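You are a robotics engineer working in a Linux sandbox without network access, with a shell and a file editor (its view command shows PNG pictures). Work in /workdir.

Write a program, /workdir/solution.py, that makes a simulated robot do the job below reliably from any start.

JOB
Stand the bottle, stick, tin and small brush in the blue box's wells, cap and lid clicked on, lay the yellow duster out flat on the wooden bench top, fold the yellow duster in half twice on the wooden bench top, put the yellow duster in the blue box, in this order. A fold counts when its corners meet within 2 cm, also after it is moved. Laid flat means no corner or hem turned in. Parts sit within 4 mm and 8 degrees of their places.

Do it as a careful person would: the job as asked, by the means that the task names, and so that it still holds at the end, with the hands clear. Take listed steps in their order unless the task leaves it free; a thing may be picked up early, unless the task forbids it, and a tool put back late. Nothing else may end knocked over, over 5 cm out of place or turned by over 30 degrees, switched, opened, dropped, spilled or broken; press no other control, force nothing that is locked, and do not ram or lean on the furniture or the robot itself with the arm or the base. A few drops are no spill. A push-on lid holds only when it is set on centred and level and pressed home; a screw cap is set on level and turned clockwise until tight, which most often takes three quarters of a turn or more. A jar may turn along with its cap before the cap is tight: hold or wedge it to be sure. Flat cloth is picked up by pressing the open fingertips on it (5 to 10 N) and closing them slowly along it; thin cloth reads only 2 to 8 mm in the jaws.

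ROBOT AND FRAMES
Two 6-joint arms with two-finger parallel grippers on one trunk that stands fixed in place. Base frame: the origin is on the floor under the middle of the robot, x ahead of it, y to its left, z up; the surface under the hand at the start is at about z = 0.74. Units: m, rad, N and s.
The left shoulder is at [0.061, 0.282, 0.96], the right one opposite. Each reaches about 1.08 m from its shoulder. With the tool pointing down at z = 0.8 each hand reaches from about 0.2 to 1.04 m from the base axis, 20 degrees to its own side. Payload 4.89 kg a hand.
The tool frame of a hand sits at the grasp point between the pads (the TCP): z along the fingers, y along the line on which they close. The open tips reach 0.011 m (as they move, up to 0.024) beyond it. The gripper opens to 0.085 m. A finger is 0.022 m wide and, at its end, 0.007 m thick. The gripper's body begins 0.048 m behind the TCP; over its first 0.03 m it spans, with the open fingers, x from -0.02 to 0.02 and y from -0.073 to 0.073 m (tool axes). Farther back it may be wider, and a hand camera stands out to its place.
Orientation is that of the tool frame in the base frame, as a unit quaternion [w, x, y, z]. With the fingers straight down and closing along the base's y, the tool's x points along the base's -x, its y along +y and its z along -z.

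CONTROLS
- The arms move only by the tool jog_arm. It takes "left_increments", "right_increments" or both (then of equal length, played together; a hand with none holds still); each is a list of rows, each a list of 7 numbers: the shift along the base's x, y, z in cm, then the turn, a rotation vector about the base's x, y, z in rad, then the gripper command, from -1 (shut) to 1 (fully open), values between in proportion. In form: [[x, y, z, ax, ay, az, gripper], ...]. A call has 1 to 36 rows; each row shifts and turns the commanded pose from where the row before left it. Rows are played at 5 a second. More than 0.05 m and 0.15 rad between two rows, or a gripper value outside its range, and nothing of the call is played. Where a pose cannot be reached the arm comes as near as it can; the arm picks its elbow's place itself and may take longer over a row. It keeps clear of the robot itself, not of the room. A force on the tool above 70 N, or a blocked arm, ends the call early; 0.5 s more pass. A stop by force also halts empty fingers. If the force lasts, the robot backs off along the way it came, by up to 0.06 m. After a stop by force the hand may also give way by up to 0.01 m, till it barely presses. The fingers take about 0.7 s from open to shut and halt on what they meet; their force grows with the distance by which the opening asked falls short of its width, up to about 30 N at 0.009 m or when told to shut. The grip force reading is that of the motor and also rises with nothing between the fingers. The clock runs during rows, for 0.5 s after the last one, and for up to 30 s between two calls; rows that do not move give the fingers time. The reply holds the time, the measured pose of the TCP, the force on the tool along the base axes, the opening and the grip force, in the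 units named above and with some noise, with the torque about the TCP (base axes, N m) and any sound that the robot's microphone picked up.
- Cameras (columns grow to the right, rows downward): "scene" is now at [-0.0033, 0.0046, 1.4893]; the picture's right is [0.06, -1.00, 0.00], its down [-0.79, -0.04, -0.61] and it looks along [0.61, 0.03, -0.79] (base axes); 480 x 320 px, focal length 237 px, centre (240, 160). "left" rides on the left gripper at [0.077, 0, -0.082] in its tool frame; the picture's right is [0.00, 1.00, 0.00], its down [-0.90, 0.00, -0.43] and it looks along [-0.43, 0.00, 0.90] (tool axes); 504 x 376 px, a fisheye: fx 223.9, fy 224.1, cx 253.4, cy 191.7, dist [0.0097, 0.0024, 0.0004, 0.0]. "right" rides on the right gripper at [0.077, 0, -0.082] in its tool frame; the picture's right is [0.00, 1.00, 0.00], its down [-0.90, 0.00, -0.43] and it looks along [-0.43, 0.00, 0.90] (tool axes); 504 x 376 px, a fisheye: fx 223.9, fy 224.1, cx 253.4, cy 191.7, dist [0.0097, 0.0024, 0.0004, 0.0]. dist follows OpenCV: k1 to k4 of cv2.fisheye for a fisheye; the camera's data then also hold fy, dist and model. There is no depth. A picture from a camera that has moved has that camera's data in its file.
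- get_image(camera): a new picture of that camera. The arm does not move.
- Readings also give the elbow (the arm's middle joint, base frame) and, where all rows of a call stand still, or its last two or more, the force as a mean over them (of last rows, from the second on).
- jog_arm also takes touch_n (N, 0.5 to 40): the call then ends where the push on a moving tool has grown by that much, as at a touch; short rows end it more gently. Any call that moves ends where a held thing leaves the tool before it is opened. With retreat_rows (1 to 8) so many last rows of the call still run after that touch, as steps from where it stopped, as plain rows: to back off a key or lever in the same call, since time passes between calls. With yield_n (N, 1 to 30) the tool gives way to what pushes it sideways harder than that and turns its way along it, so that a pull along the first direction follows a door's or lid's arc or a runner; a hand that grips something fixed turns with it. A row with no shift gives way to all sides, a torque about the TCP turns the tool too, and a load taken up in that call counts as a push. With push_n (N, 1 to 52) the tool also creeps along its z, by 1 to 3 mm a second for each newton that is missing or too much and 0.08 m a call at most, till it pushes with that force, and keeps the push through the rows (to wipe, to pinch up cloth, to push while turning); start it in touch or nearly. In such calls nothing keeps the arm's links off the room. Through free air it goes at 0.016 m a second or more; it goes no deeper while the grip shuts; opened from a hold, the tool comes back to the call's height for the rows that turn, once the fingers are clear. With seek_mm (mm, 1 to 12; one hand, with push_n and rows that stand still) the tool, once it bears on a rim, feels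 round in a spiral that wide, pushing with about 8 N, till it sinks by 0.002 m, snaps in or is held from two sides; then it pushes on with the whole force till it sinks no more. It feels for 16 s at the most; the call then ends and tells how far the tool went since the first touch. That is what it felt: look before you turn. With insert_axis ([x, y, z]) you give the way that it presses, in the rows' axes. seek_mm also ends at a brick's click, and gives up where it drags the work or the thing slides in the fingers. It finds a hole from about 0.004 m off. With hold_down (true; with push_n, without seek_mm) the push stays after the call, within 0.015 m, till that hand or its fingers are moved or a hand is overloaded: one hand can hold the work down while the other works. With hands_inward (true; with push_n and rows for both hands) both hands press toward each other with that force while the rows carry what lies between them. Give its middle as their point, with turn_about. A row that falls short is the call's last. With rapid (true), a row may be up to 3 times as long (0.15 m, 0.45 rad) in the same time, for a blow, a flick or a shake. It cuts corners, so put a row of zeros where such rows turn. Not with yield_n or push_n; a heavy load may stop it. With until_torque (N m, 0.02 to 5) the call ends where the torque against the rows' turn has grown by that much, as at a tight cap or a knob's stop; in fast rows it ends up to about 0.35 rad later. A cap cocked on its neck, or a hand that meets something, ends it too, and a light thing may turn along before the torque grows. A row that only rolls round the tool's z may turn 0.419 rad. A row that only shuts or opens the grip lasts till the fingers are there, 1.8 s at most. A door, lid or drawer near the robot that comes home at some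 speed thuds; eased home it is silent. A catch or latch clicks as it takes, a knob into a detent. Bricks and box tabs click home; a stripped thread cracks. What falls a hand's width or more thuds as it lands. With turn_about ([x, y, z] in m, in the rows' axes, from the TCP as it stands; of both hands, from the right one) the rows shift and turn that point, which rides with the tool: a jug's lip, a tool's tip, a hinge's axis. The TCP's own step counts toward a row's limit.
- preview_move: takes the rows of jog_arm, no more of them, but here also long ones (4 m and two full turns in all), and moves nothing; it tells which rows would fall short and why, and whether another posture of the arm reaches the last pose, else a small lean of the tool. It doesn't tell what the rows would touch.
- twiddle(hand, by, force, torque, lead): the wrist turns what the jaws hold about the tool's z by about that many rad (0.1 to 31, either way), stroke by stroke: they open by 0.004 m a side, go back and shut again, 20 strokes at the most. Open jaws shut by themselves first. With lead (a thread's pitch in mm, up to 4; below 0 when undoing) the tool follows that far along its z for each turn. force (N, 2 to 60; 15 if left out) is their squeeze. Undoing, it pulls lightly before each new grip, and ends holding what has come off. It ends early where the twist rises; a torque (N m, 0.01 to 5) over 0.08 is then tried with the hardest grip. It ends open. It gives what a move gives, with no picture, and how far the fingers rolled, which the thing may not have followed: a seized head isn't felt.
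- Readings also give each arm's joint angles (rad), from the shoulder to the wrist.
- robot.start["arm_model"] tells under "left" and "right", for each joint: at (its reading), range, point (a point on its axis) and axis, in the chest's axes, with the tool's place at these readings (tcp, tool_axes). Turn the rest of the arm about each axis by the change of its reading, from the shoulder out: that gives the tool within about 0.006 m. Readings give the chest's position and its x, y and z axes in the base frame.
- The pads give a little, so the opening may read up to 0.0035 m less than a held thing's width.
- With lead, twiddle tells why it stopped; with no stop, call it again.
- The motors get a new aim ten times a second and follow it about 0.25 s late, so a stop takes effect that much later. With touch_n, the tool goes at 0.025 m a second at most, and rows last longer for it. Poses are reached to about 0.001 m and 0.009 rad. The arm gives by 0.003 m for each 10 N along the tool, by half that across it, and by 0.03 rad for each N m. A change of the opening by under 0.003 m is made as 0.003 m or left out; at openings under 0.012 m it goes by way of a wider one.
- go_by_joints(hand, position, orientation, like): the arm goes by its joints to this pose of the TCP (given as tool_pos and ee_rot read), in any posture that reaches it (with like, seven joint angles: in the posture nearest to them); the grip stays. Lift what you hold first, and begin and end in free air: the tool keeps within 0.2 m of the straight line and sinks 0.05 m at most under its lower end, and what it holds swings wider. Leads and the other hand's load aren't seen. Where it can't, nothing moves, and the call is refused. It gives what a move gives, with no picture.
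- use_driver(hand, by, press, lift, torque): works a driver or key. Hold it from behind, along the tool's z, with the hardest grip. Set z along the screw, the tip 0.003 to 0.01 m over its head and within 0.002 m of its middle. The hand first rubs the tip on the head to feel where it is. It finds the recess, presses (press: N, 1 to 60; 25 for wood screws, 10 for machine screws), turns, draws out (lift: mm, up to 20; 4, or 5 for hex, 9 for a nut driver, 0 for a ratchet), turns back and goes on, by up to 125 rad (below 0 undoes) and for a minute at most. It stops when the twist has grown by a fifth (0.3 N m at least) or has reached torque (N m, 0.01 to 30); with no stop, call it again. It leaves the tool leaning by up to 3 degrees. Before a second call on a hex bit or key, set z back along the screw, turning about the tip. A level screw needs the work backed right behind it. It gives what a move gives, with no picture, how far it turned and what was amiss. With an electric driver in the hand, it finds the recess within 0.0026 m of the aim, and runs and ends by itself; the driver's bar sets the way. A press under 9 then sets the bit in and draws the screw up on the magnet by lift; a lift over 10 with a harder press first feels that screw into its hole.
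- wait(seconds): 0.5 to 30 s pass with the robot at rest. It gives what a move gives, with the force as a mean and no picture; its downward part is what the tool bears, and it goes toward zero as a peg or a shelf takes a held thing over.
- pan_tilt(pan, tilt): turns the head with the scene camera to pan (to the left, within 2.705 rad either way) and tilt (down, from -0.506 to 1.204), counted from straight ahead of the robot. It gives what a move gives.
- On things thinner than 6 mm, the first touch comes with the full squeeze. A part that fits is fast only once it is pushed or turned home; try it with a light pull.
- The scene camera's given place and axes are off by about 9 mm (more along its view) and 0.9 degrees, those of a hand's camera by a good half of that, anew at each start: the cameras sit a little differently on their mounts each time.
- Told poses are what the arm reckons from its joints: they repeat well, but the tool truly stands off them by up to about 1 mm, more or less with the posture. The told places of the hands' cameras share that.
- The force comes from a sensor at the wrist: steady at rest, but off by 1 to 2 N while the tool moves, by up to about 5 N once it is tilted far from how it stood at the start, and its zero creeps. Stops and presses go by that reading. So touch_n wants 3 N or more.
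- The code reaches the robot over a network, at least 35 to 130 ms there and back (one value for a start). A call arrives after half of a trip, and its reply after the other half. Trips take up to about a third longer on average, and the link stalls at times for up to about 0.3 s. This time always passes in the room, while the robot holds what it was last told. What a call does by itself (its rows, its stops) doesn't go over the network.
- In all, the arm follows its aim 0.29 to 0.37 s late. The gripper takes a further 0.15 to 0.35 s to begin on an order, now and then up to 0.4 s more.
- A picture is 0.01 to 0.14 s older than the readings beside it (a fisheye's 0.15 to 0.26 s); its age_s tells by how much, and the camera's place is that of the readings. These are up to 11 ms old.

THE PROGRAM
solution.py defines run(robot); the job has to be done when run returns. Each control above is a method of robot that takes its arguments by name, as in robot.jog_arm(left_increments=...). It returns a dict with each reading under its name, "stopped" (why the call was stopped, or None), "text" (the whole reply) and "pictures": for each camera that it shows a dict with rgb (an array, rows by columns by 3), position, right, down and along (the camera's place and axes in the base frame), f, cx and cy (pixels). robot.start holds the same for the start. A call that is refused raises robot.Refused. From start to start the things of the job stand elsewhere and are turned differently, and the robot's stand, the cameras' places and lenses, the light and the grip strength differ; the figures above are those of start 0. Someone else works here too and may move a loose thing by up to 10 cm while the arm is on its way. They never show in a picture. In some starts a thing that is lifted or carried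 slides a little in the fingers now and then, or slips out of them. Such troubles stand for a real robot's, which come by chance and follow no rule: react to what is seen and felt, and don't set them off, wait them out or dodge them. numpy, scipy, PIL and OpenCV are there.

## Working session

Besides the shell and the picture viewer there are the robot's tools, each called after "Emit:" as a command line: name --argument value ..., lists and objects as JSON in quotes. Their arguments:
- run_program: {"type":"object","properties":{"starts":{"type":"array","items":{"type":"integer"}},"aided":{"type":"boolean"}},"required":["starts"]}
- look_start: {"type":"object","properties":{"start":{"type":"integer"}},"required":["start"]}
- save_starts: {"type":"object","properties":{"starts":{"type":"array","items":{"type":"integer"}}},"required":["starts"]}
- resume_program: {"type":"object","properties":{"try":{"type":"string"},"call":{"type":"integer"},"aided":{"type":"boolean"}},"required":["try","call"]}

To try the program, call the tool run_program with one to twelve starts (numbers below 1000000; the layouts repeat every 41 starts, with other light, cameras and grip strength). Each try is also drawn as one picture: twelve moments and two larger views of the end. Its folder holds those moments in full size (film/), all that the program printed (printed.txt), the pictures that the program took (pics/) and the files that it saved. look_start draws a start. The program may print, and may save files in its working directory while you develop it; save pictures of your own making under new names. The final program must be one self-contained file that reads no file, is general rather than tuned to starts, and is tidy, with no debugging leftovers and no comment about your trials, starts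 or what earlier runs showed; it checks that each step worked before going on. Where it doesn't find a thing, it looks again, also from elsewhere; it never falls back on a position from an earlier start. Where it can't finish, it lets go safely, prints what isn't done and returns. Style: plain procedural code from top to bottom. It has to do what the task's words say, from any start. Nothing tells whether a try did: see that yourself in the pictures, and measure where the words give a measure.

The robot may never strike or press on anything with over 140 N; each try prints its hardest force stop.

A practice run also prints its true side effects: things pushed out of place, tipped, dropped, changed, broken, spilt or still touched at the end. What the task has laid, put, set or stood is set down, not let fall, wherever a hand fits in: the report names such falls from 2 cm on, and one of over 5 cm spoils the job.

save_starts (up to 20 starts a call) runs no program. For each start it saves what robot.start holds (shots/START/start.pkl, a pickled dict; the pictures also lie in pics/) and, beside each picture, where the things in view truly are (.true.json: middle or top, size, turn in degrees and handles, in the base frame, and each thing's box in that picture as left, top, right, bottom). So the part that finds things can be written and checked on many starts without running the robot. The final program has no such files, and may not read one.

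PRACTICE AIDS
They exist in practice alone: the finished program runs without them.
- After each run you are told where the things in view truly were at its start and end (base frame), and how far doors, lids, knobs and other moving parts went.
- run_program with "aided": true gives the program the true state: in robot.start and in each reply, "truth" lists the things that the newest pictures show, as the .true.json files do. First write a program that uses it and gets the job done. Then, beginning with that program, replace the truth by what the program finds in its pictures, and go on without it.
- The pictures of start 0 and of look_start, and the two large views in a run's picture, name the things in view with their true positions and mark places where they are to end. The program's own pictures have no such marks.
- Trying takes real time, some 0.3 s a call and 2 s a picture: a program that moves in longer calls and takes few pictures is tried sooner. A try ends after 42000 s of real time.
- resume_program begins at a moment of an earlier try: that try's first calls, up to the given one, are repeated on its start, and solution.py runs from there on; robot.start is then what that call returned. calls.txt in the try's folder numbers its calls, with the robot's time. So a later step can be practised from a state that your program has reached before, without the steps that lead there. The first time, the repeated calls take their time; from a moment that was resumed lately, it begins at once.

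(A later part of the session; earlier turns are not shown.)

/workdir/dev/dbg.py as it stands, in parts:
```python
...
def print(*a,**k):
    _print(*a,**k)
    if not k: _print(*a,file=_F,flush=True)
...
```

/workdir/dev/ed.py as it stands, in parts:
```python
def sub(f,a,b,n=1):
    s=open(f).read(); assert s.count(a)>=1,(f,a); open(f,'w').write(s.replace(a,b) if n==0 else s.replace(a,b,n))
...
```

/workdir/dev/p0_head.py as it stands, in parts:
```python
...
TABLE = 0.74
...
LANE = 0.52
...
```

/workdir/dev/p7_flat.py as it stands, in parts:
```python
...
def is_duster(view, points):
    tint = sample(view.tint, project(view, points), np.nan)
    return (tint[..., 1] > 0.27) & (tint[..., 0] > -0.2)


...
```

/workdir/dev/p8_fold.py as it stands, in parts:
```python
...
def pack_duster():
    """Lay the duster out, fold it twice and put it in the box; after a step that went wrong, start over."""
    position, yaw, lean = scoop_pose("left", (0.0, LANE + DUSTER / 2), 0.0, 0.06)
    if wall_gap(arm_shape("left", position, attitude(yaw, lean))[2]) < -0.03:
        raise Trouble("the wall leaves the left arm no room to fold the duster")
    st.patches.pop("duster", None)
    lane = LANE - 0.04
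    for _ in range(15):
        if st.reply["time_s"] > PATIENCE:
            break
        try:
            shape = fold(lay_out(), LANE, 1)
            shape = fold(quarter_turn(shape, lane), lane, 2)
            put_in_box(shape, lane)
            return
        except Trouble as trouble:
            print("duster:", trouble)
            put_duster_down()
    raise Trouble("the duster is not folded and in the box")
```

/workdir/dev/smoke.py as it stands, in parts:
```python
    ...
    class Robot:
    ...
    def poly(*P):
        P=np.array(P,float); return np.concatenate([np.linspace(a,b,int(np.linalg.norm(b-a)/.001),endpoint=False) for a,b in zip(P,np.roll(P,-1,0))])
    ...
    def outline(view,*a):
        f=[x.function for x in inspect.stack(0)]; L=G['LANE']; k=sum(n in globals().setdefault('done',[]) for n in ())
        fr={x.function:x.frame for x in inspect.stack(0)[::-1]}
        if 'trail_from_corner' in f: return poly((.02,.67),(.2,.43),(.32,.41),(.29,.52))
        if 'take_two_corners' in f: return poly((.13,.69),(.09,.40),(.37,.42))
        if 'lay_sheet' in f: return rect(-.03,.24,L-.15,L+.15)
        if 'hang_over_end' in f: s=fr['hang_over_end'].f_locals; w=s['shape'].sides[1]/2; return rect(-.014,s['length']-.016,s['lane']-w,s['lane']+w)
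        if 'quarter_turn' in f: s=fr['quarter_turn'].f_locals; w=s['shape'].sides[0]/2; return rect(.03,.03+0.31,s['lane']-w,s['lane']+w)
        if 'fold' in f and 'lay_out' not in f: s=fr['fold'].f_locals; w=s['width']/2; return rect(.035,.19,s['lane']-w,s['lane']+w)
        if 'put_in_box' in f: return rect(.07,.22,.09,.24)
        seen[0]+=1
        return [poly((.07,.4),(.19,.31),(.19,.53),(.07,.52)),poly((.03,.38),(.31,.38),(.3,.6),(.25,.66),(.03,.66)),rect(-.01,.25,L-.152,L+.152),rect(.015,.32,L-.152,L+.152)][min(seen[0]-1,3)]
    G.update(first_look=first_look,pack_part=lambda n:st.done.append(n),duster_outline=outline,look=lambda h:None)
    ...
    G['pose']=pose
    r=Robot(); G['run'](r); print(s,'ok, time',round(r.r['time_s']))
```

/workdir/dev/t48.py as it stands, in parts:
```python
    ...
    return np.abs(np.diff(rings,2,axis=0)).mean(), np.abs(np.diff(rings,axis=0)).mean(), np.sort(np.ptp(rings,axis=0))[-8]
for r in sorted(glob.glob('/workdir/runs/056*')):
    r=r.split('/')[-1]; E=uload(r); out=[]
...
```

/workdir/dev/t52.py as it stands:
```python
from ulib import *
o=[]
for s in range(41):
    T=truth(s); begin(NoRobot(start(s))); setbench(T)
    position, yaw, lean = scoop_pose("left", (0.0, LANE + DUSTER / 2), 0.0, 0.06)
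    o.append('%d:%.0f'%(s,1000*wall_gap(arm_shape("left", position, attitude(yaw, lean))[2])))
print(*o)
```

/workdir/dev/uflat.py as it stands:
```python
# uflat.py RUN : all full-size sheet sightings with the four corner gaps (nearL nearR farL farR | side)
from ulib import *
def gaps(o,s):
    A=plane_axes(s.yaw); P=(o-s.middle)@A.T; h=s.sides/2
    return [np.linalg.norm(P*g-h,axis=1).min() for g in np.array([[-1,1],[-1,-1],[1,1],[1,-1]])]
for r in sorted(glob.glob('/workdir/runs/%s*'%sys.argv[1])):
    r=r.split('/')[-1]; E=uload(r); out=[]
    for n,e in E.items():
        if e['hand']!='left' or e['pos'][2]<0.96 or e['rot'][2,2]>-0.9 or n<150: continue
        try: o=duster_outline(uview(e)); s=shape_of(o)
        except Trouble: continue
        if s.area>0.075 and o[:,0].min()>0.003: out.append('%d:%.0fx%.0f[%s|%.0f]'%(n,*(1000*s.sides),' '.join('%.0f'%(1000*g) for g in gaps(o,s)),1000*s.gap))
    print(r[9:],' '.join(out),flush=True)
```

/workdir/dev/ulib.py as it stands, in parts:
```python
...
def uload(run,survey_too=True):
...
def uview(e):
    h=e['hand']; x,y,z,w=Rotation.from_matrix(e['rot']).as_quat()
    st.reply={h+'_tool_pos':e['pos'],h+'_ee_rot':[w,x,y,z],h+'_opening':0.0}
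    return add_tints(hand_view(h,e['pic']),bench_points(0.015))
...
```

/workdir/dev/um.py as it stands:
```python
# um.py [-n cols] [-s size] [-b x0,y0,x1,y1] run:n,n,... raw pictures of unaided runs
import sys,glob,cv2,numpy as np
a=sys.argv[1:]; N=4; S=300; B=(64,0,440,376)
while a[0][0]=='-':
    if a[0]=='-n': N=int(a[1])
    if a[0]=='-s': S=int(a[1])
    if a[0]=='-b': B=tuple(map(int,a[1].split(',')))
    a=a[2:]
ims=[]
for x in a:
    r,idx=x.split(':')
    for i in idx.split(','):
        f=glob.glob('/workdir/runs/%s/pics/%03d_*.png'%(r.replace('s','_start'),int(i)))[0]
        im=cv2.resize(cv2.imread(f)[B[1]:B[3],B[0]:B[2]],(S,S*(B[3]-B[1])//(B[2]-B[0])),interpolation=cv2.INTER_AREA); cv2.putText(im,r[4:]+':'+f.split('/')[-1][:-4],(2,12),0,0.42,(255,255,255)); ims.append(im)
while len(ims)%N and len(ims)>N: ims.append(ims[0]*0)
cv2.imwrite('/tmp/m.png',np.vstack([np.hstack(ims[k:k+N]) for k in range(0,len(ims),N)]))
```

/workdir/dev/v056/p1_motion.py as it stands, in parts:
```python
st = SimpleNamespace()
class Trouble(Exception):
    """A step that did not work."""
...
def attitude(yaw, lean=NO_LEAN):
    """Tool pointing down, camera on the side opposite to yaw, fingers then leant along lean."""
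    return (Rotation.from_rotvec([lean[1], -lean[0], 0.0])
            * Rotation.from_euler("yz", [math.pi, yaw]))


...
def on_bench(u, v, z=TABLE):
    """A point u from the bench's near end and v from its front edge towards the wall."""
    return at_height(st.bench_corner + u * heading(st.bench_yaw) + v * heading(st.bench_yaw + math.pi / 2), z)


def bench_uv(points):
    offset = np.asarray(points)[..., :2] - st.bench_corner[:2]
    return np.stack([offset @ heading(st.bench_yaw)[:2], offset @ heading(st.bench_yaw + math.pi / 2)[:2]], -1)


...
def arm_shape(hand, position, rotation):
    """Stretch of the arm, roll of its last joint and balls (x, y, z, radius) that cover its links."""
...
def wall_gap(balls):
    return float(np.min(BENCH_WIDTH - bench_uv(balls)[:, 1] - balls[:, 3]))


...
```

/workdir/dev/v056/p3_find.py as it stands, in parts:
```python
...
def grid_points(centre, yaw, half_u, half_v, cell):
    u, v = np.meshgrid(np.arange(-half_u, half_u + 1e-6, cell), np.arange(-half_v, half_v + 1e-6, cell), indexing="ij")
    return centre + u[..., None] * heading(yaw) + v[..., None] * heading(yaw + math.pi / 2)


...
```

```bash
cd /workdir/dev; python3 - <<'EOF'
from ed import *
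sub('p8_fold.py','''    if wall_gap(arm_shape("left", position, attitude(yaw, lean))[2]) < -0.03:
        raise Trouble("the wall leaves the left arm no room to fold the duster")
''','''    if arm_shape("left", position, attitude(yaw, lean))[0] < 0.25:
        raise Trouble("the left arm has no room between the bench's end and the wall to fold the duster")
''')
EOF
./build.sh; sed -i 's|1000\*wall_gap(arm_shape("left", position, attitude(yaw, lean))\[2\])|1000*arm_shape("left", position, attitude(yaw, lean))[0]|' t52.py; python3 t52.py;  python3 smoke.py 0 39 25; cat > t53.py <<'EOF'
# mock of the smoothing + edge choice path
import re,subprocess
s=open('smoke.py').read()
s=s.replace("rect(.015,.32,L-.152,L+.152)][min(seen[0]-1,3)]","poly((.015,L-.152),(.295,L-.152),(.32,L-.127),(.32,L+.127),(.295,L+.152),(.04,L+.152),(.015,L+.127)),poly((.015,L-.152),(.295,L-.152),(.32,L-.127),(.32,L+.152),(.015,L+.152)),rect(.015,.32,L-.152,L+.152)][min(seen[0]-1,5)]")
s=s.replace("    r=Robot();","    for n in ('smooth_corners','take_hem'):\n        G[n]=(lambda f,n:lambda *a:(print(n,a[0] if n=='take_hem' else '',np.round(a[2],2) if n=='take_hem' else ''),f(*a))[1])(G[n],n)\n    r=Robot();")
open('/tmp/smoke2.py','w').write(s)
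EOF
python3 t53.py; python3 /tmp/smoke2.py 39 10 54 2>&1 | tr '\n' ';'; mkdir -p v062; cp p*.py v062/
```

```text
1963 ../solution.py
0:445 1:442 2:487 3:480 4:405 5:445 6:445 7:487 8:405 9:487 10:487 11:487 12:405 13:405 14:405 15:487 16:487 17:487 18:519 19:445 20:480 21:487 22:519 23:487 24:405 25:59 26:405 27:487 28:487 29:445 30:405 31:405 32:445 33:487 34:487 35:487 36:405 37:487 38:405 39:516 40:487
  lean added left [-0.028  0.686  0.193] 0.05
0 ok, time 309
  lean added left [-0.028  0.686  0.193] 0.05
39 ok, time 310
Stopped, because the left arm has no room between the bench's end and the wall to fold the duster
Not in the box: folded duster
25 ok, time 4
take_hem right [0.32 0.41];take_hem right [0.09 0.4 ];take_hem left [0.03 0.66];take_hem right [0.03 0.38];smooth_corners  ;take_hem left [0.02 0.37];take_hem right [0.31 0.38];  lean added left [-0.028  0.686  0.193] 0.05;39 ok, time 397;take_hem right [0.32 0.41];take_hem right [0.09 0.4 ];take_hem left [0.03 0.66];take_hem right [0.03 0.38];smooth_corners  ;take_hem left [0.02 0.37];take_hem right [0.31 0.38];  lean added left [-0.028  0.686  0.193] 0.05;10 ok, time 398;take_hem right [0.32 0.41];take_hem right [0.09 0.4 ];take_hem left [0.03 0.66];take_hem right [0.03 0.38];smooth_corners  ;take_hem left [0.02 0.37];take_hem right [0.31 0.38];  lean added left [-0.028  0.686  0.193] 0.05;54 ok, time 393;
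```

Emit:
run_program --starts '[56,57,58,59,60,61,62,63,64,65,66,67]'

```text
start 56: the program ran to its end; ended at 1145 s after 528 calls; force stops 0; side effects: none; picture: runs/062_start56/film.png
truly, at the start (base frame, m): cleaner bottle middle [0.631, 0.242, 0.79], turned 127.0 degrees; filler stick middle [0.924, 0.072, 0.769], turned -105.0 degrees; wax tin middle [0.675, 0.055, 0.759], turned -42.0 degrees; seam brush middle [0.949, 0.142, 0.757], turned 84.0 degrees; bottle cap middle [0.802, -0.052, 0.753], turned -122.0 degrees; tin lid middle [0.728, 0.014, 0.745], turned -45.0 degrees; yellow duster middle [0.702, 0.175, 0.758], its own corners [[0.724, 0.231, 0.75], [0.797, 0.217, 0.744], [0.629, 0.116, 0.741], [0.604, 0.178, 0.741]], 26% lying open; wooden bench top top [1.1, -0.272, 0.74], turned -45.0 degrees; blue box top [0.507, -0.012, 0.744], turned -45.0 degrees; care kit box middle [0.534, -0.039, 0.756], turned -45.0 degrees; green tray middle [0.672, -0.29, 0.752], turned -45.0 degrees
truly, at the end (base frame, m): cleaner bottle middle [0.671, -0.062, 0.804], turned -172.0 degrees; filler stick middle [0.635, -0.099, 0.783], turned -45.0 degrees; wax tin middle [0.593, -0.136, 0.773], turned 98.0 degrees; seam brush middle [0.551, -0.179, 0.771], turned -46.0 degrees; bottle cap middle [0.671, -0.062, 0.846], turned -48.0 degrees; tin lid middle [0.593, -0.136, 0.79], turned -1.0 degrees; yellow duster middle [0.507, -0.011, 0.747], its own corners [[0.505, 0.091, 0.753], [0.511, 0.088, 0.756], [0.508, 0.094, 0.745], [0.508, 0.095, 0.745]], 27% lying open; wooden bench top top [1.1, -0.272, 0.74], turned -45.0 degrees; blue box top [0.506, -0.011, 0.744], turned -45.0 degrees; green tray middle [0.672, -0.29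, 0.752], turned -45.0 degrees
duster: the hands do not hold two neighbouring corners
duster: it slipped out of the fingers

start 57: the program ran to its end; ended at 689 s after 374 calls; force stops 0; side effects: none; picture: runs/062_start57/film.png
truly, at the start (base frame, m): cleaner bottle middle [0.584, 0.212, 0.79], turned -28.0 degrees; filler stick middle [0.891, 0.099, 0.769], turned -57.0 degrees; wax tin middle [0.94, 0.137, 0.759], turned -84.0 degrees; seam brush middle [0.878, -0.012, 0.757], turned -88.0 degrees; bottle cap middle [0.675, 0.053, 0.753], turned -47.0 degrees; tin lid middle [0.787, -0.049, 0.745], turned 99.0 degrees; yellow duster middle [0.702, 0.175, 0.757], its own corners [[0.724, 0.231, 0.75], [0.797, 0.217, 0.744], [0.629, 0.116, 0.741], [0.605, 0.178, 0.741]], 26% lying open; wooden bench top top [1.1, -0.272, 0.74], turned -45.0 degrees; blue box top [0.507, -0.012, 0.744], turned -45.0 degrees; green tray middle [0.672, -0.29, 0.752], turned -45.0 degrees; care kit box middle [0.534, -0.039, 0.756], turned -45.0 degrees
truly, at the end (base frame, m): cleaner bottle middle [0.669, -0.06, 0.804], turned 33.0 degrees; filler stick middle [0.633, -0.096, 0.783], turned 9.0 degrees; wax tin middle [0.594, -0.135, 0.773], turned -32.0 degrees; seam brush middle [0.55, -0.178, 0.771], turned 135.0 degrees; bottle cap middle [0.669, -0.06, 0.846], turned 73.0 degrees; tin lid middle [0.594, -0.135, 0.79], turned 174.0 degrees; yellow duster middle [0.507, -0.015, 0.748], its own corners [[0.513, 0.09, 0.745], [0.51, 0.092, 0.749], [0.516, 0.089, 0.746], [0.504, 0.09, 0.747]], 26% lying open; wooden bench top top [1.1, -0.272, 0.74], turned -45.0 degrees; blue box top [0.504, -0.009, 0.744], turned -45.0 degrees;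 green tray middle [0.672, -0.29, 0.752], turned -45.0 degrees

start 58: the program ran to its end; ended at 955 s after 488 calls; force stops 0; side effects: none; picture: runs/062_start58/film.png
truly, at the start (base frame, m): cleaner bottle middle [0.581, 0.207, 0.79], turned 152.0 degrees; filler stick middle [0.8, 0.115, 0.769], turned 11.0 degrees; wax tin middle [0.657, 0.062, 0.759], turned -40.0 degrees; seam brush middle [0.858, -0.017, 0.757], turned -69.0 degrees; bottle cap middle [0.942, 0.084, 0.753], turned 15.0 degrees; tin lid middle [0.8, -0.104, 0.745], turned 117.0 degrees; yellow duster middle [0.702, 0.176, 0.758], its own corners [[0.724, 0.231, 0.75], [0.797, 0.217, 0.744], [0.628, 0.117, 0.741], [0.605, 0.177, 0.741]], 25% lying open; wooden bench top top [1.1, -0.272, 0.74], turned -45.0 degrees; blue box top [0.507, -0.012, 0.744], turned -45.0 degrees; care kit box middle [0.534, -0.039, 0.756], turned -45.0 degrees; green tray middle [0.672, -0.29, 0.752], turned -45.0 degrees
truly, at the end (base frame, m): cleaner bottle middle [0.668, -0.062, 0.804], turned -128.0 degrees; filler stick middle [0.632, -0.096, 0.783], turned 128.0 degrees; wax tin middle [0.592, -0.137, 0.773], turned 99.0 degrees; seam brush middle [0.55, -0.178, 0.771], turned 134.0 degrees; bottle cap middle [0.668, -0.062, 0.846], turned 76.0 degrees; tin lid middle [0.592, -0.137, 0.79], turned -168.0 degrees; yellow duster middle [0.503, -0.007, 0.747], its own corners [[0.506, 0.097, 0.745], [0.507, 0.098, 0.748], [0.507, 0.099, 0.746], [0.502, 0.098, 0.746]], 26% lying open; wooden bench top top [1.1, -0.272, 0.74], turned -45.0 degrees; blue box top [0.504, -0.01, 0.744], turned -45.0 degrees; green tray middle [0.672, -0.29, 0.752], turned -45.0 degrees
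stick: it slipped out of the fingers
stick: it slipped out of the fingers

start 59: the program ran to its end; ended at 1029 s after 503 calls; force stops 0; side effects: none; picture: runs/062_start59/film.png
truly, at the start (base frame, m): cleaner bottle middle [0.601, 0.134, 0.79], turned -35.0 degrees; filler stick middle [0.926, -0.094, 0.769], turned -58.0 degrees; wax tin middle [0.827, -0.173, 0.759], turned 163.0 degrees; seam brush middle [0.912, 0.08, 0.757], turned 27.0 degrees; bottle cap middle [0.652, 0.09, 0.753], turned -45.0 degrees; tin lid middle [0.74, 0.012, 0.745], turned -54.0 degrees; yellow duster middle [0.738, 0.14, 0.758], its own corners [[0.76, 0.196, 0.75], [0.832, 0.181, 0.745], [0.666, 0.078, 0.741], [0.641, 0.142, 0.741]], 26% lying open; wooden bench top top [1.135, -0.308, 0.74], turned -45.0 degrees; blue box top [0.542, -0.047, 0.744], turned -45.0 degrees; care kit box middle [0.569, -0.074, 0.756], turned -45.0 degrees; green tray middle [0.707, -0.325, 0.752], turned -45.0 degrees
truly, at the end (base frame, m): cleaner bottle middle [0.711, -0.097, 0.804], turned 23.0 degrees; filler stick middle [0.675, -0.131, 0.783], turned -30.0 degrees; wax tin middle [0.634, -0.171, 0.773], turned -148.0 degrees; seam brush middle [0.591, -0.211, 0.772], turned -47.0 degrees; bottle cap middle [0.711, -0.097, 0.846], turned -32.0 degrees; tin lid middle [0.634, -0.171, 0.79], turned 81.0 degrees; yellow duster middle [0.553, -0.044, 0.748], its own corners [[0.563, 0.059, 0.751], [0.553, 0.065, 0.745], [0.555, 0.066, 0.746], [0.542, 0.053, 0.752]], 26% lying open; wooden bench top top [1.135, -0.308, 0.74], turned -45.0 degrees; blue box top [0.55, -0.04, 0.744], turned -47.0 degrees; green tray middle [0.707, -0.325, 0.752],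 turned -45.0 degrees
cap: the duster lay on the cap
duster: it slipped out of the fingers

start 60: the program ran to its end; ended at 2192 s after 993 calls; force stops 0; side effects: none; picture: runs/062_start60/film.png
truly, at the start (base frame, m): cleaner bottle middle [0.541, 0.171, 0.79], turned -151.0 degrees; filler stick middle [0.954, 0.037, 0.769], turned -23.0 degrees; wax tin middle [0.776, 0.075, 0.759], turned -26.0 degrees; seam brush middle [0.884, 0.068, 0.757], turned -72.0 degrees; bottle cap middle [0.64, 0.022, 0.753], turned -30.0 degrees; tin lid middle [0.778, -0.076, 0.745], turned -143.0 degrees; yellow duster middle [0.666, 0.139, 0.757], its own corners [[0.689, 0.196, 0.75], [0.762, 0.181, 0.744], [0.594, 0.081, 0.741], [0.569, 0.142, 0.741]], 26% lying open; wooden bench top top [1.064, -0.308, 0.74], turned -45.0 degrees; blue box top [0.471, -0.047, 0.744], turned -45.0 degrees; care kit box middle [0.499, -0.074, 0.756], turned -45.0 degrees; green tray middle [0.636, -0.325, 0.752], turned -45.0 degrees
truly, at the end (base frame, m): cleaner bottle middle [0.636, -0.096, 0.804], turned -91.0 degrees; filler stick middle [0.6, -0.132, 0.783], turned 37.0 degrees; wax tin middle [0.561, -0.171, 0.773], turned 34.0 degrees; seam brush middle [0.519, -0.216, 0.771], turned -45.0 degrees; bottle cap middle [0.636, -0.096, 0.846], turned 90.0 degrees; tin lid middle [0.561, -0.171, 0.79], turned -68.0 degrees; yellow duster middle [0.474, -0.044, 0.747], its own corners [[0.473, 0.06, 0.745], [0.473, 0.058, 0.746], [0.472, 0.064, 0.747], [0.476, 0.06, 0.752]], 26% lying open; wooden bench top top [1.064, -0.308, 0.74], turned -45.0 degrees; blue box top [0.471, -0.047, 0.744], turned -45.0 degrees; green tray middle [0.636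, -0.325, 0.752], turned -45.0 degrees
duster: the hands do not hold two neighbouring corners
duster: the corners of the folded duster do not meet
duster: the corners of the folded duster do not meet

start 61: the program ran to its end; ended at 712 s after 400 calls; force stops 0; side effects: duster on the floor; picture: runs/062_start61/film.png
truly, at the start (base frame, m): cleaner bottle middle [0.653, 0.211, 0.79], turned 153.0 degrees; filler stick middle [0.992, 0.058, 0.769], turned 97.0 degrees; wax tin middle [0.666, -0.007, 0.759], turned -60.0 degrees; seam brush middle [0.961, -0.142, 0.757], turned -65.0 degrees; bottle cap middle [0.754, -0.246, 0.753], turned -10.0 degrees; tin lid middle [0.912, 0.062, 0.745], turned 38.0 degrees; yellow duster middle [0.702, 0.105, 0.758], its own corners [[0.724, 0.16, 0.75], [0.797, 0.146, 0.744], [0.628, 0.046, 0.741], [0.605, 0.107, 0.741]], 25% lying open; wooden bench top top [1.1, -0.343, 0.74], turned -45.0 degrees; blue box top [0.507, -0.082, 0.744], turned -45.0 degrees; green tray middle [0.672, -0.361, 0.752], turned -45.0 degrees; care kit box middle [0.534, -0.11, 0.756], turned -45.0 degrees
truly, at the end (base frame, m): cleaner bottle middle [0.672, -0.132, 0.804], turned -163.0 degrees; filler stick middle [0.635, -0.169, 0.783], turned 157.0 degrees; wax tin middle [0.596, -0.208, 0.773], turned 59.0 degrees; seam brush middle [0.554, -0.251, 0.771], turned 137.0 degrees; bottle cap middle [0.672, -0.132, 0.846], turned 35.0 degrees; tin lid middle [0.596, -0.208, 0.79], turned 98.0 degrees; yellow duster middle [0.676, 0.254, 0.14], its own corners [[0.759, 0.355, 0.151], [0.709, 0.239, 0.001], [0.627, 0.2, 0.112], [0.739, 0.25, 0.081]], 17% lying open; wooden bench top top [1.1, -0.343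, 0.74], turned -45.0 degrees; blue box top [0.507, -0.082, 0.744], turned -45.0 degrees; green tray middle [0.672, -0.361, 0.752], turned -45.0 degrees
duster: it slipped out of the fingers
duster: it slipped out of the fingers
duster: the left hand cannot reach [0.81 0.   0.8 ]
duster: the duster is not to be seen
duster: the duster is not to be seen
duster: the duster is not to be seen
duster: the duster is not to be seen
duster: the duster is not to be seen
duster: the duster is not to be seen
duster: the duster is not to be seen
duster: the duster is not to be seen
duster: the duster is not to be seen
duster: the duster is not to be seen
duster: the duster is not to be seen
duster: the duster is not to be seen
duster: the duster is not to be seen
Stopped, because the duster is not folded and in the box
Not in the box: folded duster

start 62: the program ran to its end; ended at 930 s after 472 calls; force stops 0; side effects: none; picture: runs/062_start62/film.png
truly, at the start (base frame, m): cleaner bottle middle [0.627, 0.251, 0.79], turned 149.0 degrees; filler stick middle [0.852, -0.078, 0.769], turned -31.0 degrees; wax tin middle [0.668, 0.074, 0.759], turned -45.0 degrees; seam brush middle [0.937, 0.072, 0.757], turned 2.0 degrees; bottle cap middle [0.573, 0.168, 0.753], turned 61.0 degrees; tin lid middle [0.851, 0.021, 0.745], turned 64.0 degrees; yellow duster middle [0.702, 0.176, 0.758], its own corners [[0.724, 0.231, 0.75], [0.797, 0.217, 0.744], [0.627, 0.118, 0.741], [0.605, 0.177, 0.741]], 25% lying open; wooden bench top top [1.1, -0.272, 0.74], turned -45.0 degrees; blue box top [0.507, -0.012, 0.744], turned -45.0 degrees; care kit box middle [0.534, -0.039, 0.756], turned -45.0 degrees; green tray middle [0.672, -0.29, 0.752], turned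 -45.0 degrees
truly, at the end (base frame, m): cleaner bottle middle [0.67, -0.061, 0.804], turned -167.0 degrees; filler stick middle [0.633, -0.097, 0.783], turned -1.0 degrees; wax tin middle [0.594, -0.138, 0.773], turned 59.0 degrees; seam brush middle [0.552, -0.179, 0.771], turned -45.0 degrees; bottle cap middle [0.67, -0.061, 0.846], turned 122.0 degrees; tin lid middle [0.594, -0.138, 0.79], turned 124.0 degrees; yellow duster middle [0.506, -0.01, 0.747], its own corners [[0.509, 0.097, 0.748], [0.511, 0.095, 0.749], [0.509, 0.096, 0.745], [0.504, 0.095, 0.748]], 27% lying open; wooden bench top top [1.1, -0.272, 0.74], turned -45.0 degrees; blue box top [0.505, -0.01, 0.744], turned -45.0 degrees; green tray middle [0.672, -0.29, 0.752], turned -45.0 degrees
tin: the duster lay on the tin

start 63: the program ran to its end; ended at 1238 s after 555 calls; force stops 0; side effects: none; picture: runs/062_start63/film.png
truly, at the start (base frame, m): cleaner bottle middle [0.585, 0.14, 0.79], turned 117.0 degrees; filler stick middle [0.649, 0.208, 0.769], turned 138.0 degrees; wax tin middle [0.704, 0.039, 0.759], turned -45.0 degrees; seam brush middle [1.016, 0.092, 0.757], turned -32.0 degrees; bottle cap middle [0.831, -0.112, 0.753], turned -137.0 degrees; tin lid middle [0.808, -0.037, 0.745], turned 29.0 degrees; yellow duster middle [0.737, 0.141, 0.758], its own corners [[0.76, 0.196, 0.75], [0.832, 0.181, 0.744], [0.662, 0.083, 0.741], [0.64, 0.142, 0.741]], 25% lying open; wooden bench top top [1.135, -0.308, 0.74], turned -45.0 degrees; blue box top [0.542, -0.047, 0.744], turned -45.0 degrees; care kit box middle [0.569, -0.074, 0.756], turned -45.0 degrees; green tray middle [0.707, -0.325, 0.752], turned -45.0 degrees
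truly, at the end (base frame, m): cleaner bottle middle [0.705, -0.098, 0.804], turned 176.0 degrees; filler stick middle [0.668, -0.134, 0.783], turned -178.0 degrees; wax tin middle [0.628, -0.172, 0.773], turned 126.0 degrees; seam brush middle [0.587, -0.216, 0.772], turned -46.0 degrees; bottle cap middle [0.705, -0.098, 0.846], turned -107.0 degrees; tin lid middle [0.628, -0.172, 0.79], turned 102.0 degrees; yellow duster middle [0.541, -0.047, 0.749], its own corners [[0.527, 0.05, 0.75], [0.55, 0.045, 0.749], [0.546, 0.06, 0.75], [0.543, 0.064, 0.75]], 25% lying open; wooden bench top top [1.135, -0.308, 0.74], turned -45.0 degrees; blue box top [0.541, -0.046, 0.744], turned -45.0 degrees; green tray middle [0.707, -0.325, 0.752], turned -45.0 degrees
tin: the duster lay on the tin
brush: the brush is not where it was

start 64: the program ran to its end; ended at 1199 s after 583 calls; force stops 0; side effects: none; picture: runs/062_start64/film.png
truly, at the start (base frame, m): cleaner bottle middle [0.563, 0.169, 0.79], turned -43.0 degrees; filler stick middle [0.8, -0.081, 0.769], turned -5.0 degrees; wax tin middle [0.928, 0.07, 0.759], turned 53.0 degrees; seam brush middle [0.858, 0.03, 0.757], turned 100.0 degrees; bottle cap middle [0.633, 0.248, 0.753], turned 74.0 degrees; tin lid middle [0.762, -0.006, 0.745], turned -9.0 degrees; yellow duster middle [0.702, 0.175, 0.757], its own corners [[0.724, 0.231, 0.75], [0.797, 0.217, 0.744], [0.629, 0.116, 0.741], [0.605, 0.178, 0.741]], 26% lying open; wooden bench top top [1.1, -0.272, 0.74], turned -45.0 degrees; blue box top [0.507, -0.012, 0.744], turned -45.0 degrees; care kit box middle [0.534, -0.039, 0.756], turned -45.0 degrees; green tray middle [0.672, -0.29, 0.752], turned -45.0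 degrees
truly, at the end (base frame, m): cleaner bottle middle [0.67, -0.062, 0.804], turned 16.0 degrees; filler stick middle [0.633, -0.098, 0.783], turned 69.0 degrees; wax tin middle [0.594, -0.137, 0.773], turned 113.0 degrees; seam brush middle [0.551, -0.18, 0.771], turned 135.0 degrees; bottle cap middle [0.67, -0.062, 0.846], turned 135.0 degrees; tin lid middle [0.594, -0.137, 0.79], turned 52.0 degrees; yellow duster middle [0.507, -0.01, 0.747], its own corners [[0.507, 0.095, 0.745], [0.512, 0.089, 0.76], [0.508, 0.097, 0.751], [0.509, 0.096, 0.747]], 27% lying open; wooden bench top top [1.1, -0.272, 0.74], turned -45.0 degrees; blue box top [0.505, -0.01, 0.744], turned -45.0 degrees; green tray middle [0.672, -0.29, 0.752], turned -45.0 degrees

start 65: the program ran to its end; ended at 725 s after 387 calls; force stops 0; side effects: none; picture: runs/062_start65/film.png
truly, at the start (base frame, m): cleaner bottle middle [0.546, 0.181, 0.79], turned 60.0 degrees; filler stick middle [0.749, 0.014, 0.769], turned -133.0 degrees; wax tin middle [0.887, -0.139, 0.759], turned 30.0 degrees; seam brush middle [0.738, -0.086, 0.757], turned -140.0 degrees; bottle cap middle [0.539, 0.046, 0.753], turned -43.0 degrees; tin lid middle [0.687, -0.034, 0.745], turned -33.0 degrees; yellow duster middle [0.631, 0.104, 0.758], its own corners [[0.654, 0.16, 0.75], [0.726, 0.146, 0.744], [0.56, 0.044, 0.741], [0.534, 0.107, 0.741]], 27% lying open; wooden bench top top [1.029, -0.343, 0.74], turned -45.0 degrees; blue box top [0.436, -0.082, 0.744], turned -45.0 degrees; green tray middle [0.601, -0.361, 0.752], turned -45.0 degrees; care kit box middle [0.463, -0.11, 0.756], turned -45.0 degrees
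truly, at the end (base frame, m): cleaner bottle middle [0.6, -0.134, 0.804], turned 120.0 degrees; filler stick middle [0.562, -0.169, 0.783], turned -73.0 degrees; wax tin middle [0.522, -0.208, 0.773], turned 81.0 degrees; seam brush middle [0.482, -0.25, 0.771], turned 135.0 degrees; bottle cap middle [0.6, -0.134, 0.846], turned -14.0 degrees; tin lid middle [0.522, -0.208, 0.79], turned 40.0 degrees; yellow duster middle [0.434, -0.081, 0.747], its own corners [[0.438, 0.022, 0.746], [0.44, 0.023, 0.75], [0.439, 0.026, 0.752], [0.438, 0.02, 0.752]], 27% lying open; wooden bench top top [1.029, -0.343, 0.74], turned -45.0 degrees; blue box top [0.436, -0.081, 0.744], turned -45.0 degrees; green tray middle [0.601, -0.361, 0.752], turned -45.0 degrees
cap: the duster lay on the cap

start 66: the program ran to its end; ended at 285 s after 179 calls; force stops 0; side effects: none; picture: runs/062_start66/film.png
truly, at the start (base frame, m): cleaner bottle middle [0.382, 0.117, 0.79], turned 173.0 degrees; filler stick middle [0.756, 0.436, 0.769], turned -3.0 degrees; wax tin middle [0.582, 0.132, 0.759], turned 6.0 degrees; seam brush middle [0.806, 0.264, 0.757], turned -50.0 degrees; bottle cap middle [0.702, 0.312, 0.753], turned -136.0 degrees; tin lid middle [0.795, 0.066, 0.745], turned 122.0 degrees; yellow duster middle [0.473, 0.22, 0.757], its own corners [[0.449, 0.275, 0.75], [0.51, 0.317, 0.744], [0.463, 0.127, 0.741], [0.402, 0.153, 0.741]], 26% lying open; wooden bench top top [1.07, 0.185, 0.74], turned 0.0 degrees; blue box top [0.466, -0.05, 0.744], turned 0.0 degrees; care kit box middle [0.505, -0.05, 0.756], turned 0.0 degrees; green tray middle [0.78, -0.13, 0.752], turned 0.0 degrees
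truly, at the end (base frame, m): cleaner bottle middle [0.619, 0.029, 0.804], turned -67.0 degrees; filler stick middle [0.619, -0.022, 0.783], turned 41.0 degrees; wax tin middle [0.619, -0.077, 0.773], turned 110.0 degrees; seam brush middle [0.619, -0.136, 0.771], turned 179.0 degrees; bottle cap middle [0.619, 0.029, 0.846], turned -46.0 degrees; tin lid middle [0.619, -0.077, 0.79], turned -132.0 degrees; yellow duster middle [0.473, 0.22, 0.757], its own corners [[0.449, 0.275, 0.75], [0.51, 0.317, 0.744], [0.463, 0.127, 0.741], [0.402, 0.153, 0.741]], 26% lying open; wooden bench top top [1.07, 0.185, 0.74], turned 0.0 degrees; blue box top [0.467, -0.05, 0.744], turned 0.0 degrees
Stopped, because the left arm has no room between the bench's end and the wall to fold the duster
Not in the box: folded duster

start 67: the program ran to its end; ended at 725 s after 387 calls; force stops 0; side effects: none; picture: runs/062_start67/film.png
truly, at the start (base frame, m): cleaner bottle middle [0.577, 0.207, 0.79], turned -41.0 degrees; filler stick middle [0.796, -0.139, 0.769], turned -92.0 degrees; wax tin middle [0.616, -0.016, 0.759], turned -47.0 degrees; seam brush middle [0.671, -0.185, 0.757], turned 140.0 degrees; bottle cap middle [1.032, 0.063, 0.753], turned 94.0 degrees; tin lid middle [0.743, -0.008, 0.745], turned 13.0 degrees; yellow duster middle [0.631, 0.104, 0.757], its own corners [[0.654, 0.16, 0.75], [0.726, 0.146, 0.744], [0.559, 0.045, 0.741], [0.534, 0.107, 0.741]], 26% lying open; wooden bench top top [1.029, -0.343, 0.74], turned -45.0 degrees; blue box top [0.436, -0.082, 0.744], turned -45.0 degrees; care kit box middle [0.463, -0.11, 0.756], turned -45.0 degrees; green tray middle [0.601, -0.361, 0.752], turned -45.0 degrees
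truly, at the end (base frame, m): cleaner bottle middle [0.598, -0.133, 0.804], turned 18.0 degrees; filler stick middle [0.561, -0.168, 0.783], turned -61.0 degrees; wax tin middle [0.521, -0.207, 0.773], turned 96.0 degrees; seam brush middle [0.479, -0.249, 0.771], turned -45.0 degrees; bottle cap middle [0.598, -0.133, 0.846], turned 138.0 degrees; tin lid middle [0.521, -0.207, 0.79], turned 86.0 degrees; yellow duster middle [0.438, -0.085, 0.747], its own corners [[0.449, 0.018, 0.748], [0.442, 0.022, 0.748], [0.445, 0.018, 0.746], [0.445, 0.019, 0.745]], 27% lying open; wooden bench top top [1.029, -0.343, 0.74], turned -45.0 degrees; blue box top [0.434, -0.081, 0.744], turned -45.0 degrees; green tray middle [0.601, -0.361, 0.752], turned -45.0 degrees
cap: the cap is not where it was
```

```bash
cd /workdir/dev; python3 uflat.py 062; for s in 61 59 63; do ls ../runs/062_start$s/pics | grep png | awk -F_ '$1>200' | sed 's/_left.png/L/; s/_right.png/R/' | tr '\n' ' '; echo; done
```

```text
208L 212L 224R 239L 255L 267R 282R 296R 306L 308R 316L 319L 322L 327L 330L 333L 337L 340L 343L 347L 351L 354L 358L 361L 364L 368L 371L 374L 379L 382L 385L 389L 392L 395L 399L 403L 406L 410L 413L 416L 420L 423L 426L 431L 434L 437L 441L 444L 447L 
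208L 231L 234L 238L 245L 267L 271L 281R 295R 310R 326L 337R 351R 361L 363R 371L 380L 394L 396R 404L 412L 430L 439L 447L 455L 457R 462L 464R 468L 470R 473L 475R 483L 497L 505L 514L 516R 519L 521R 529L 532L 541L 554L 
201L 206R 209R 218R 234R 238L 242L 251L 271L 274L 286R 308R 322R 331L 333R 341L 352R 366R 381R 395R 409R 422R 432L 434R 442L 450L 464L 466R 475L 483L 500L 509L 517L 525L 527R 531L 533R 541L 554L 563L 571L 573R 576L 578R 586L 589L 598L 611L Traceback (most recent call last):
  File "/workdir/dev/uflat.py", line 7, in <module>
    r=r.split('/')[-1]; E=uload(r); out=[]
                          ~~~~~^^^
  File "/workdir/dev/ulib.py", line 7, in uload
    s=int(run.split('start')[1]); S=start(s); begin(NoRobot(S)); first_look(); st.rounds=1
                                    ~~~~~^^^
  File "/workdir/dev/lib.py", line 6, in start
    def start(s): return pickle.load(open(f'/workdir/shots/{s}/start.pkl','rb'))
                                     ~~~~^^^^^^^^^^^^^^^^^^^^^^^^^^^^^^^^^^^^^^
FileNotFoundError: [Errno 2] No such file or directory: '/workdir/shots/56/start.pkl'
```

View /workdir/runs/062_start61/film.png

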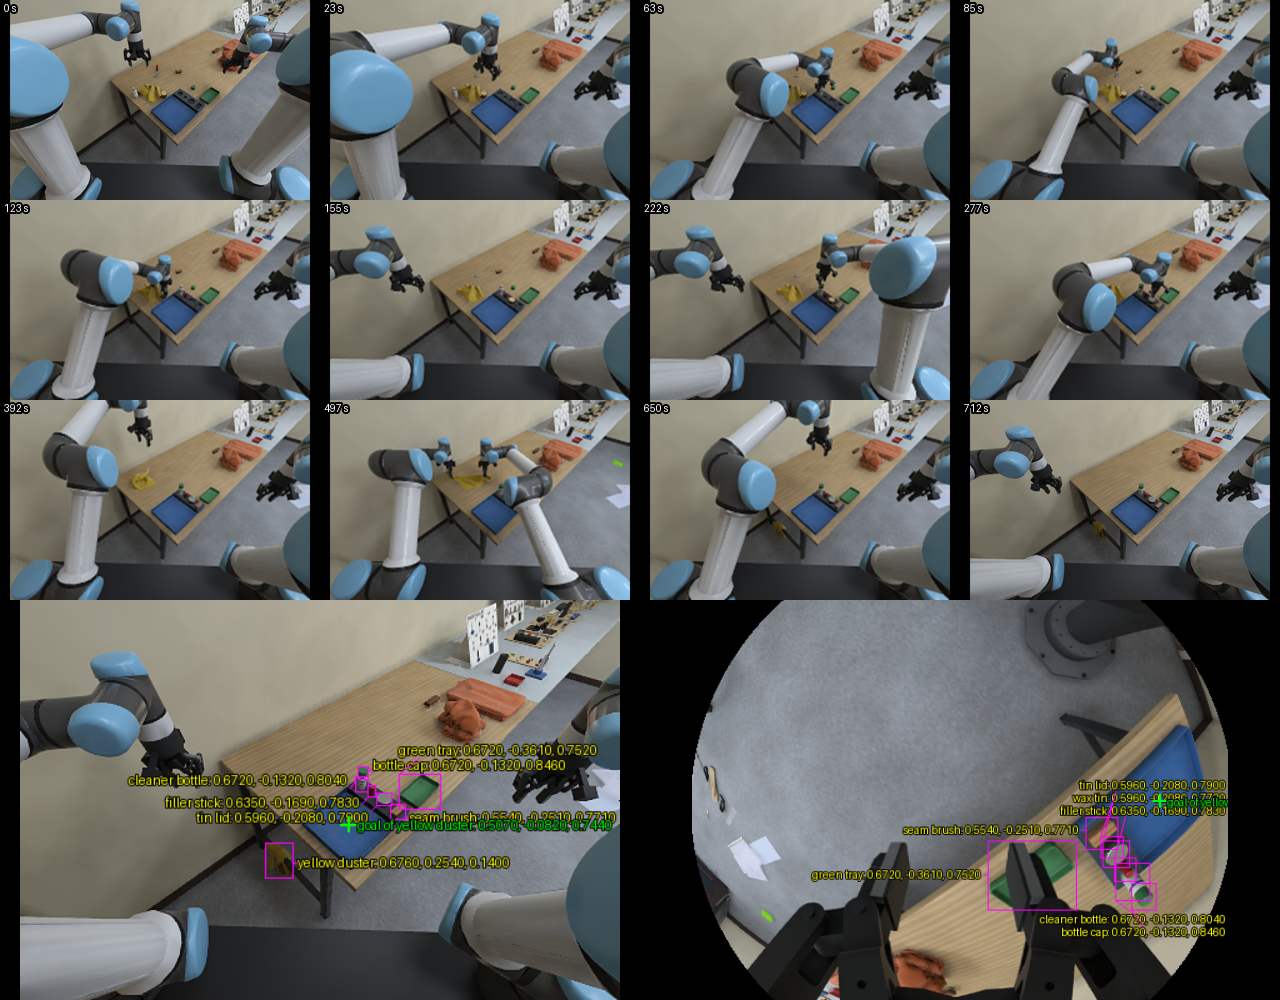

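Emit:
save_starts --starts '[56,57,58,59,60,61,62,63,64,65,66,67]'

```text
shots/56: start.pkl, pics/000_scene.true.json, pics/000_right.true.json, pics/000_left.true.json
shots/57: start.pkl, pics/000_scene.true.json, pics/000_right.true.json, pics/000_left.true.json
shots/58: start.pkl, pics/000_scene.true.json, pics/000_right.true.json, pics/000_left.true.json
shots/59: start.pkl, pics/000_scene.true.json, pics/000_right.true.json, pics/000_left.true.json
shots/60: start.pkl, pics/000_scene.true.json, pics/000_right.true.json, pics/000_left.true.json
shots/61: start.pkl, pics/000_scene.true.json, pics/000_right.true.json, pics/000_left.true.json
shots/62: start.pkl, pics/000_scene.true.json, pics/000_right.true.json, pics/000_left.true.json
shots/63: start.pkl, pics/000_scene.true.json, pics/000_right.true.json, pics/000_left.true.json
shots/64: start.pkl, pics/000_scene.true.json, pics/000_right.true.json, pics/000_left.true.json
shots/65: start.pkl, pics/000_scene.true.json, pics/000_right.true.json, pics/000_left.true.json
shots/66: start.pkl, pics/000_scene.true.json, pics/000_right.true.json, pics/000_left.true.json
shots/67: start.pkl, pics/000_scene.true.json, pics/000_right.true.json, pics/000_left.true.json
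```

```bash
cd /workdir/dev; rm -f /tmp/m.png; python3 um.py -n 4 -s 300 062s61:255,267,282,296,306,308,316,319; sed -n '/^26[0-9]\|^27[0-9]\|^28[0-9]/p' ../runs/062_start61/calls.txt | cut -c1-110 | tail -22
```

```text
268 539.1 s jog_arm
269 543.0 s jog_arm
270 544.0 s jog_arm
271 544.1 s get_image
272 546.7 s jog_arm
273 547.7 s jog_arm
274 547.8 s get_image
275 549.9 s jog_arm
276 550.9 s jog_arm
277 551.0 s get_image
278 552.7 s jog_arm
279 556.0 s jog_arm
280 557.0 s jog_arm
281 557.1 s get_image
282 559.7 s jog_arm
283 560.7 s jog_arm
284 560.8 s get_image
285 562.8 s jog_arm
286 563.8 s jog_arm
287 563.9 s get_image
288 565.7 s jog_arm
289 568.7 s jog_arm
```

View /tmp/m.png

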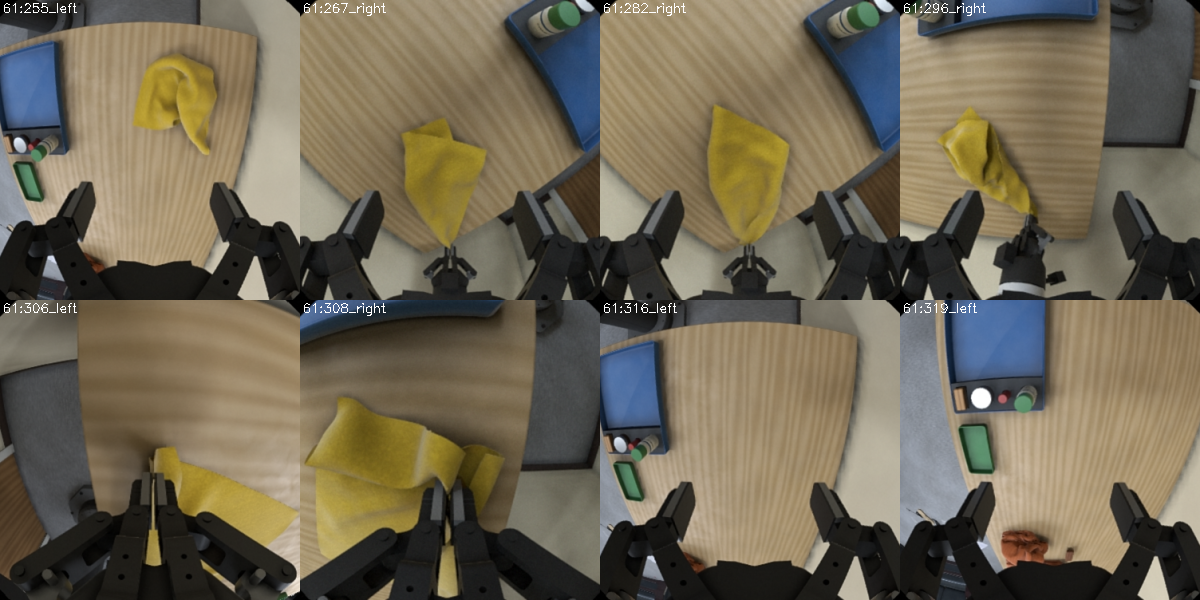

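```bash
cd /workdir/dev; cat > t54.py <<'EOF'
from ulib import *
ims=[]
for r in sorted(glob.glob('/workdir/runs/062*')+glob.glob('/workdir/runs/056*')):
    r=r.split('/')[-1]; E=uload(r); K=sorted(E); out=[]
    for a,b in zip(K,K[1:]):
        e,f=E[a],E[b]
        if e['hand']=='left' and f['hand']=='right' and b-a==2 and abs(bench_uv(e['pos'])[0]-0.06)<0.02 and e['rot'][2,2]<-0.95 and a>200:
            V=[uview(e),uview(f)]
            points = grid_points(on_bench(0.22, LANE), st.bench_yaw, 0.08, 0.15, 0.005)
            sh=np.any([is_duster(v, points) for v in V], 0).mean()
            P=grid_points(on_bench(0.2,LANE,TABLE+0.002),st.bench_yaw,0.22,0.22,0.004)
            M=np.any([is_duster(v,P) for v in V],0); u=bench_uv(P)[...,0]
            span=np.linalg.norm(e['pos']-f['pos'])
            out.append('%d:%.2f/%.0f/%.0f'%(a,sh,1000*span,1000*np.percentile(u[M],98)))
            im=np.uint8(M[::-1,::-1]*200); im=cv2.cvtColor(im,cv2.COLOR_GRAY2BGR); cv2.putText(im,'%s:%d %.2f'%(r[9:],a,sh),(1,10),0,0.35,(0,255,255)); ims.append(im)
    print(r[9:],*out,flush=True)
while len(ims)%12: ims.append(ims[0]*0)
cv2.imwrite('/tmp/m.png',np.vstack([np.hstack(ims[k:k+12]) for k in range(0,len(ims),12)]))
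EOF
rm -f /tmp/m.png; python3 t54.py; python3 uflat.py 062
```

```text
44 289:0.77/246/336
45 297:0.40/220/320 380:0.12/288/216 481:0.11/262/228 523:0.84/238/332 555:0.83/259/308
46 323:0.73/256/316
47
48 383:0.53/230/336 416:0.70/258/328
49 308:0.64/258/307 341:0.83/259/312
50 274:0.66/276/320
51 359:0.68/260/336
52 247:0.40/234/332 344:0.81/233/328 377:0.86/273/316 465:0.88/214/308 498:0.88/265/312
53 332:0.66/250/312 365:0.70/268/300
54 275:0.87/238/336 308:0.84/263/324 342:0.84/264/324 375:0.85/265/324 427:0.38/221/328 484:0.71/238/308 516:0.84/256/312 666:0.19/238/276 721:0.40/236/340 881:0.72/234/312 912:0.82/264/324 944:0.84/263/328 976:0.84/264/328 1026:0.41/224/328 1119:0.71/228/280 1150:0.79/256/312 1182:0.82/269/320 1213:0.82/266/316
55
56 280:0.37/251/328 405:0.76/233/324 437:0.87/265/320
57 261:0.51/257/340 295:0.80/250/300
58 367:0.65/245/328 400:0.88/266/316
59 361:0.63/199/308 394:0.78/261/332
60 266:0.34/228/324 426:0.69/259/328 634:0.29/186/266 716:0.74/249/320 772:0.72/252/296 868:0.67/204/300 900:0.77/265/312 942:0.75/263/315
61 306:0.31/250/248
62 310:0.41/221/324 368:0.73/217/312 401:0.75/266/308
63 331:0.10/297/223 432:0.58/222/352 464:0.69/256/336
64 248:0.37/261/364 296:0.28/209/268 353:0.41/225/312 411:0.17/223/240 467:0.58/243/304 500:0.85/267/316
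65 298:0.76/262/316
66
67 310:0.80/237/308
56 423:312x266[5 3 33 7|33] 456:315x308[2 6 9 12|12] 474:316x308[2 7 3 10|10]
57 314:313x307[2 1 1 6|6]
58 386:310x249[3 6 37 4|37] 418:315x307[4 3 9 5|9] 429:315x307[3 2 2 5|6]
59 412:315x307[4 1 7 19|19] 430:315x310[5 3 3 7|7]
60 445:310x300[4 3 5 7|8] 734:309x302[1 9 10 30|30] 759:305x306[2 9 9 28|28] 791:313x305[2 5 7 14|14] 801:313x306[2 6 6 8|8] 887:307x248[4 5 28 2|31] 918:314x304[1 1 0 16|16] 929:313x304[1 1 1 14|14] 960:315x309[1 9 9 3|9]
61 
62 387:312x286[3 8 7 5|21] 420:315x308[3 3 5 8|8]
63 483:312x305[2 9 1 9|9] 500:312x306[2 7 1 6|7]
64 486:313x268[5 3 47 10|47] 518:315x307[1 6 22 10|22] 536:313x311[1 6 4 10|10]
65 317:315x305[2 5 13 5|13] 328:315x306[1 5 11 5|11]
66 
67 329:310x300[1 6 7 8|8]
```

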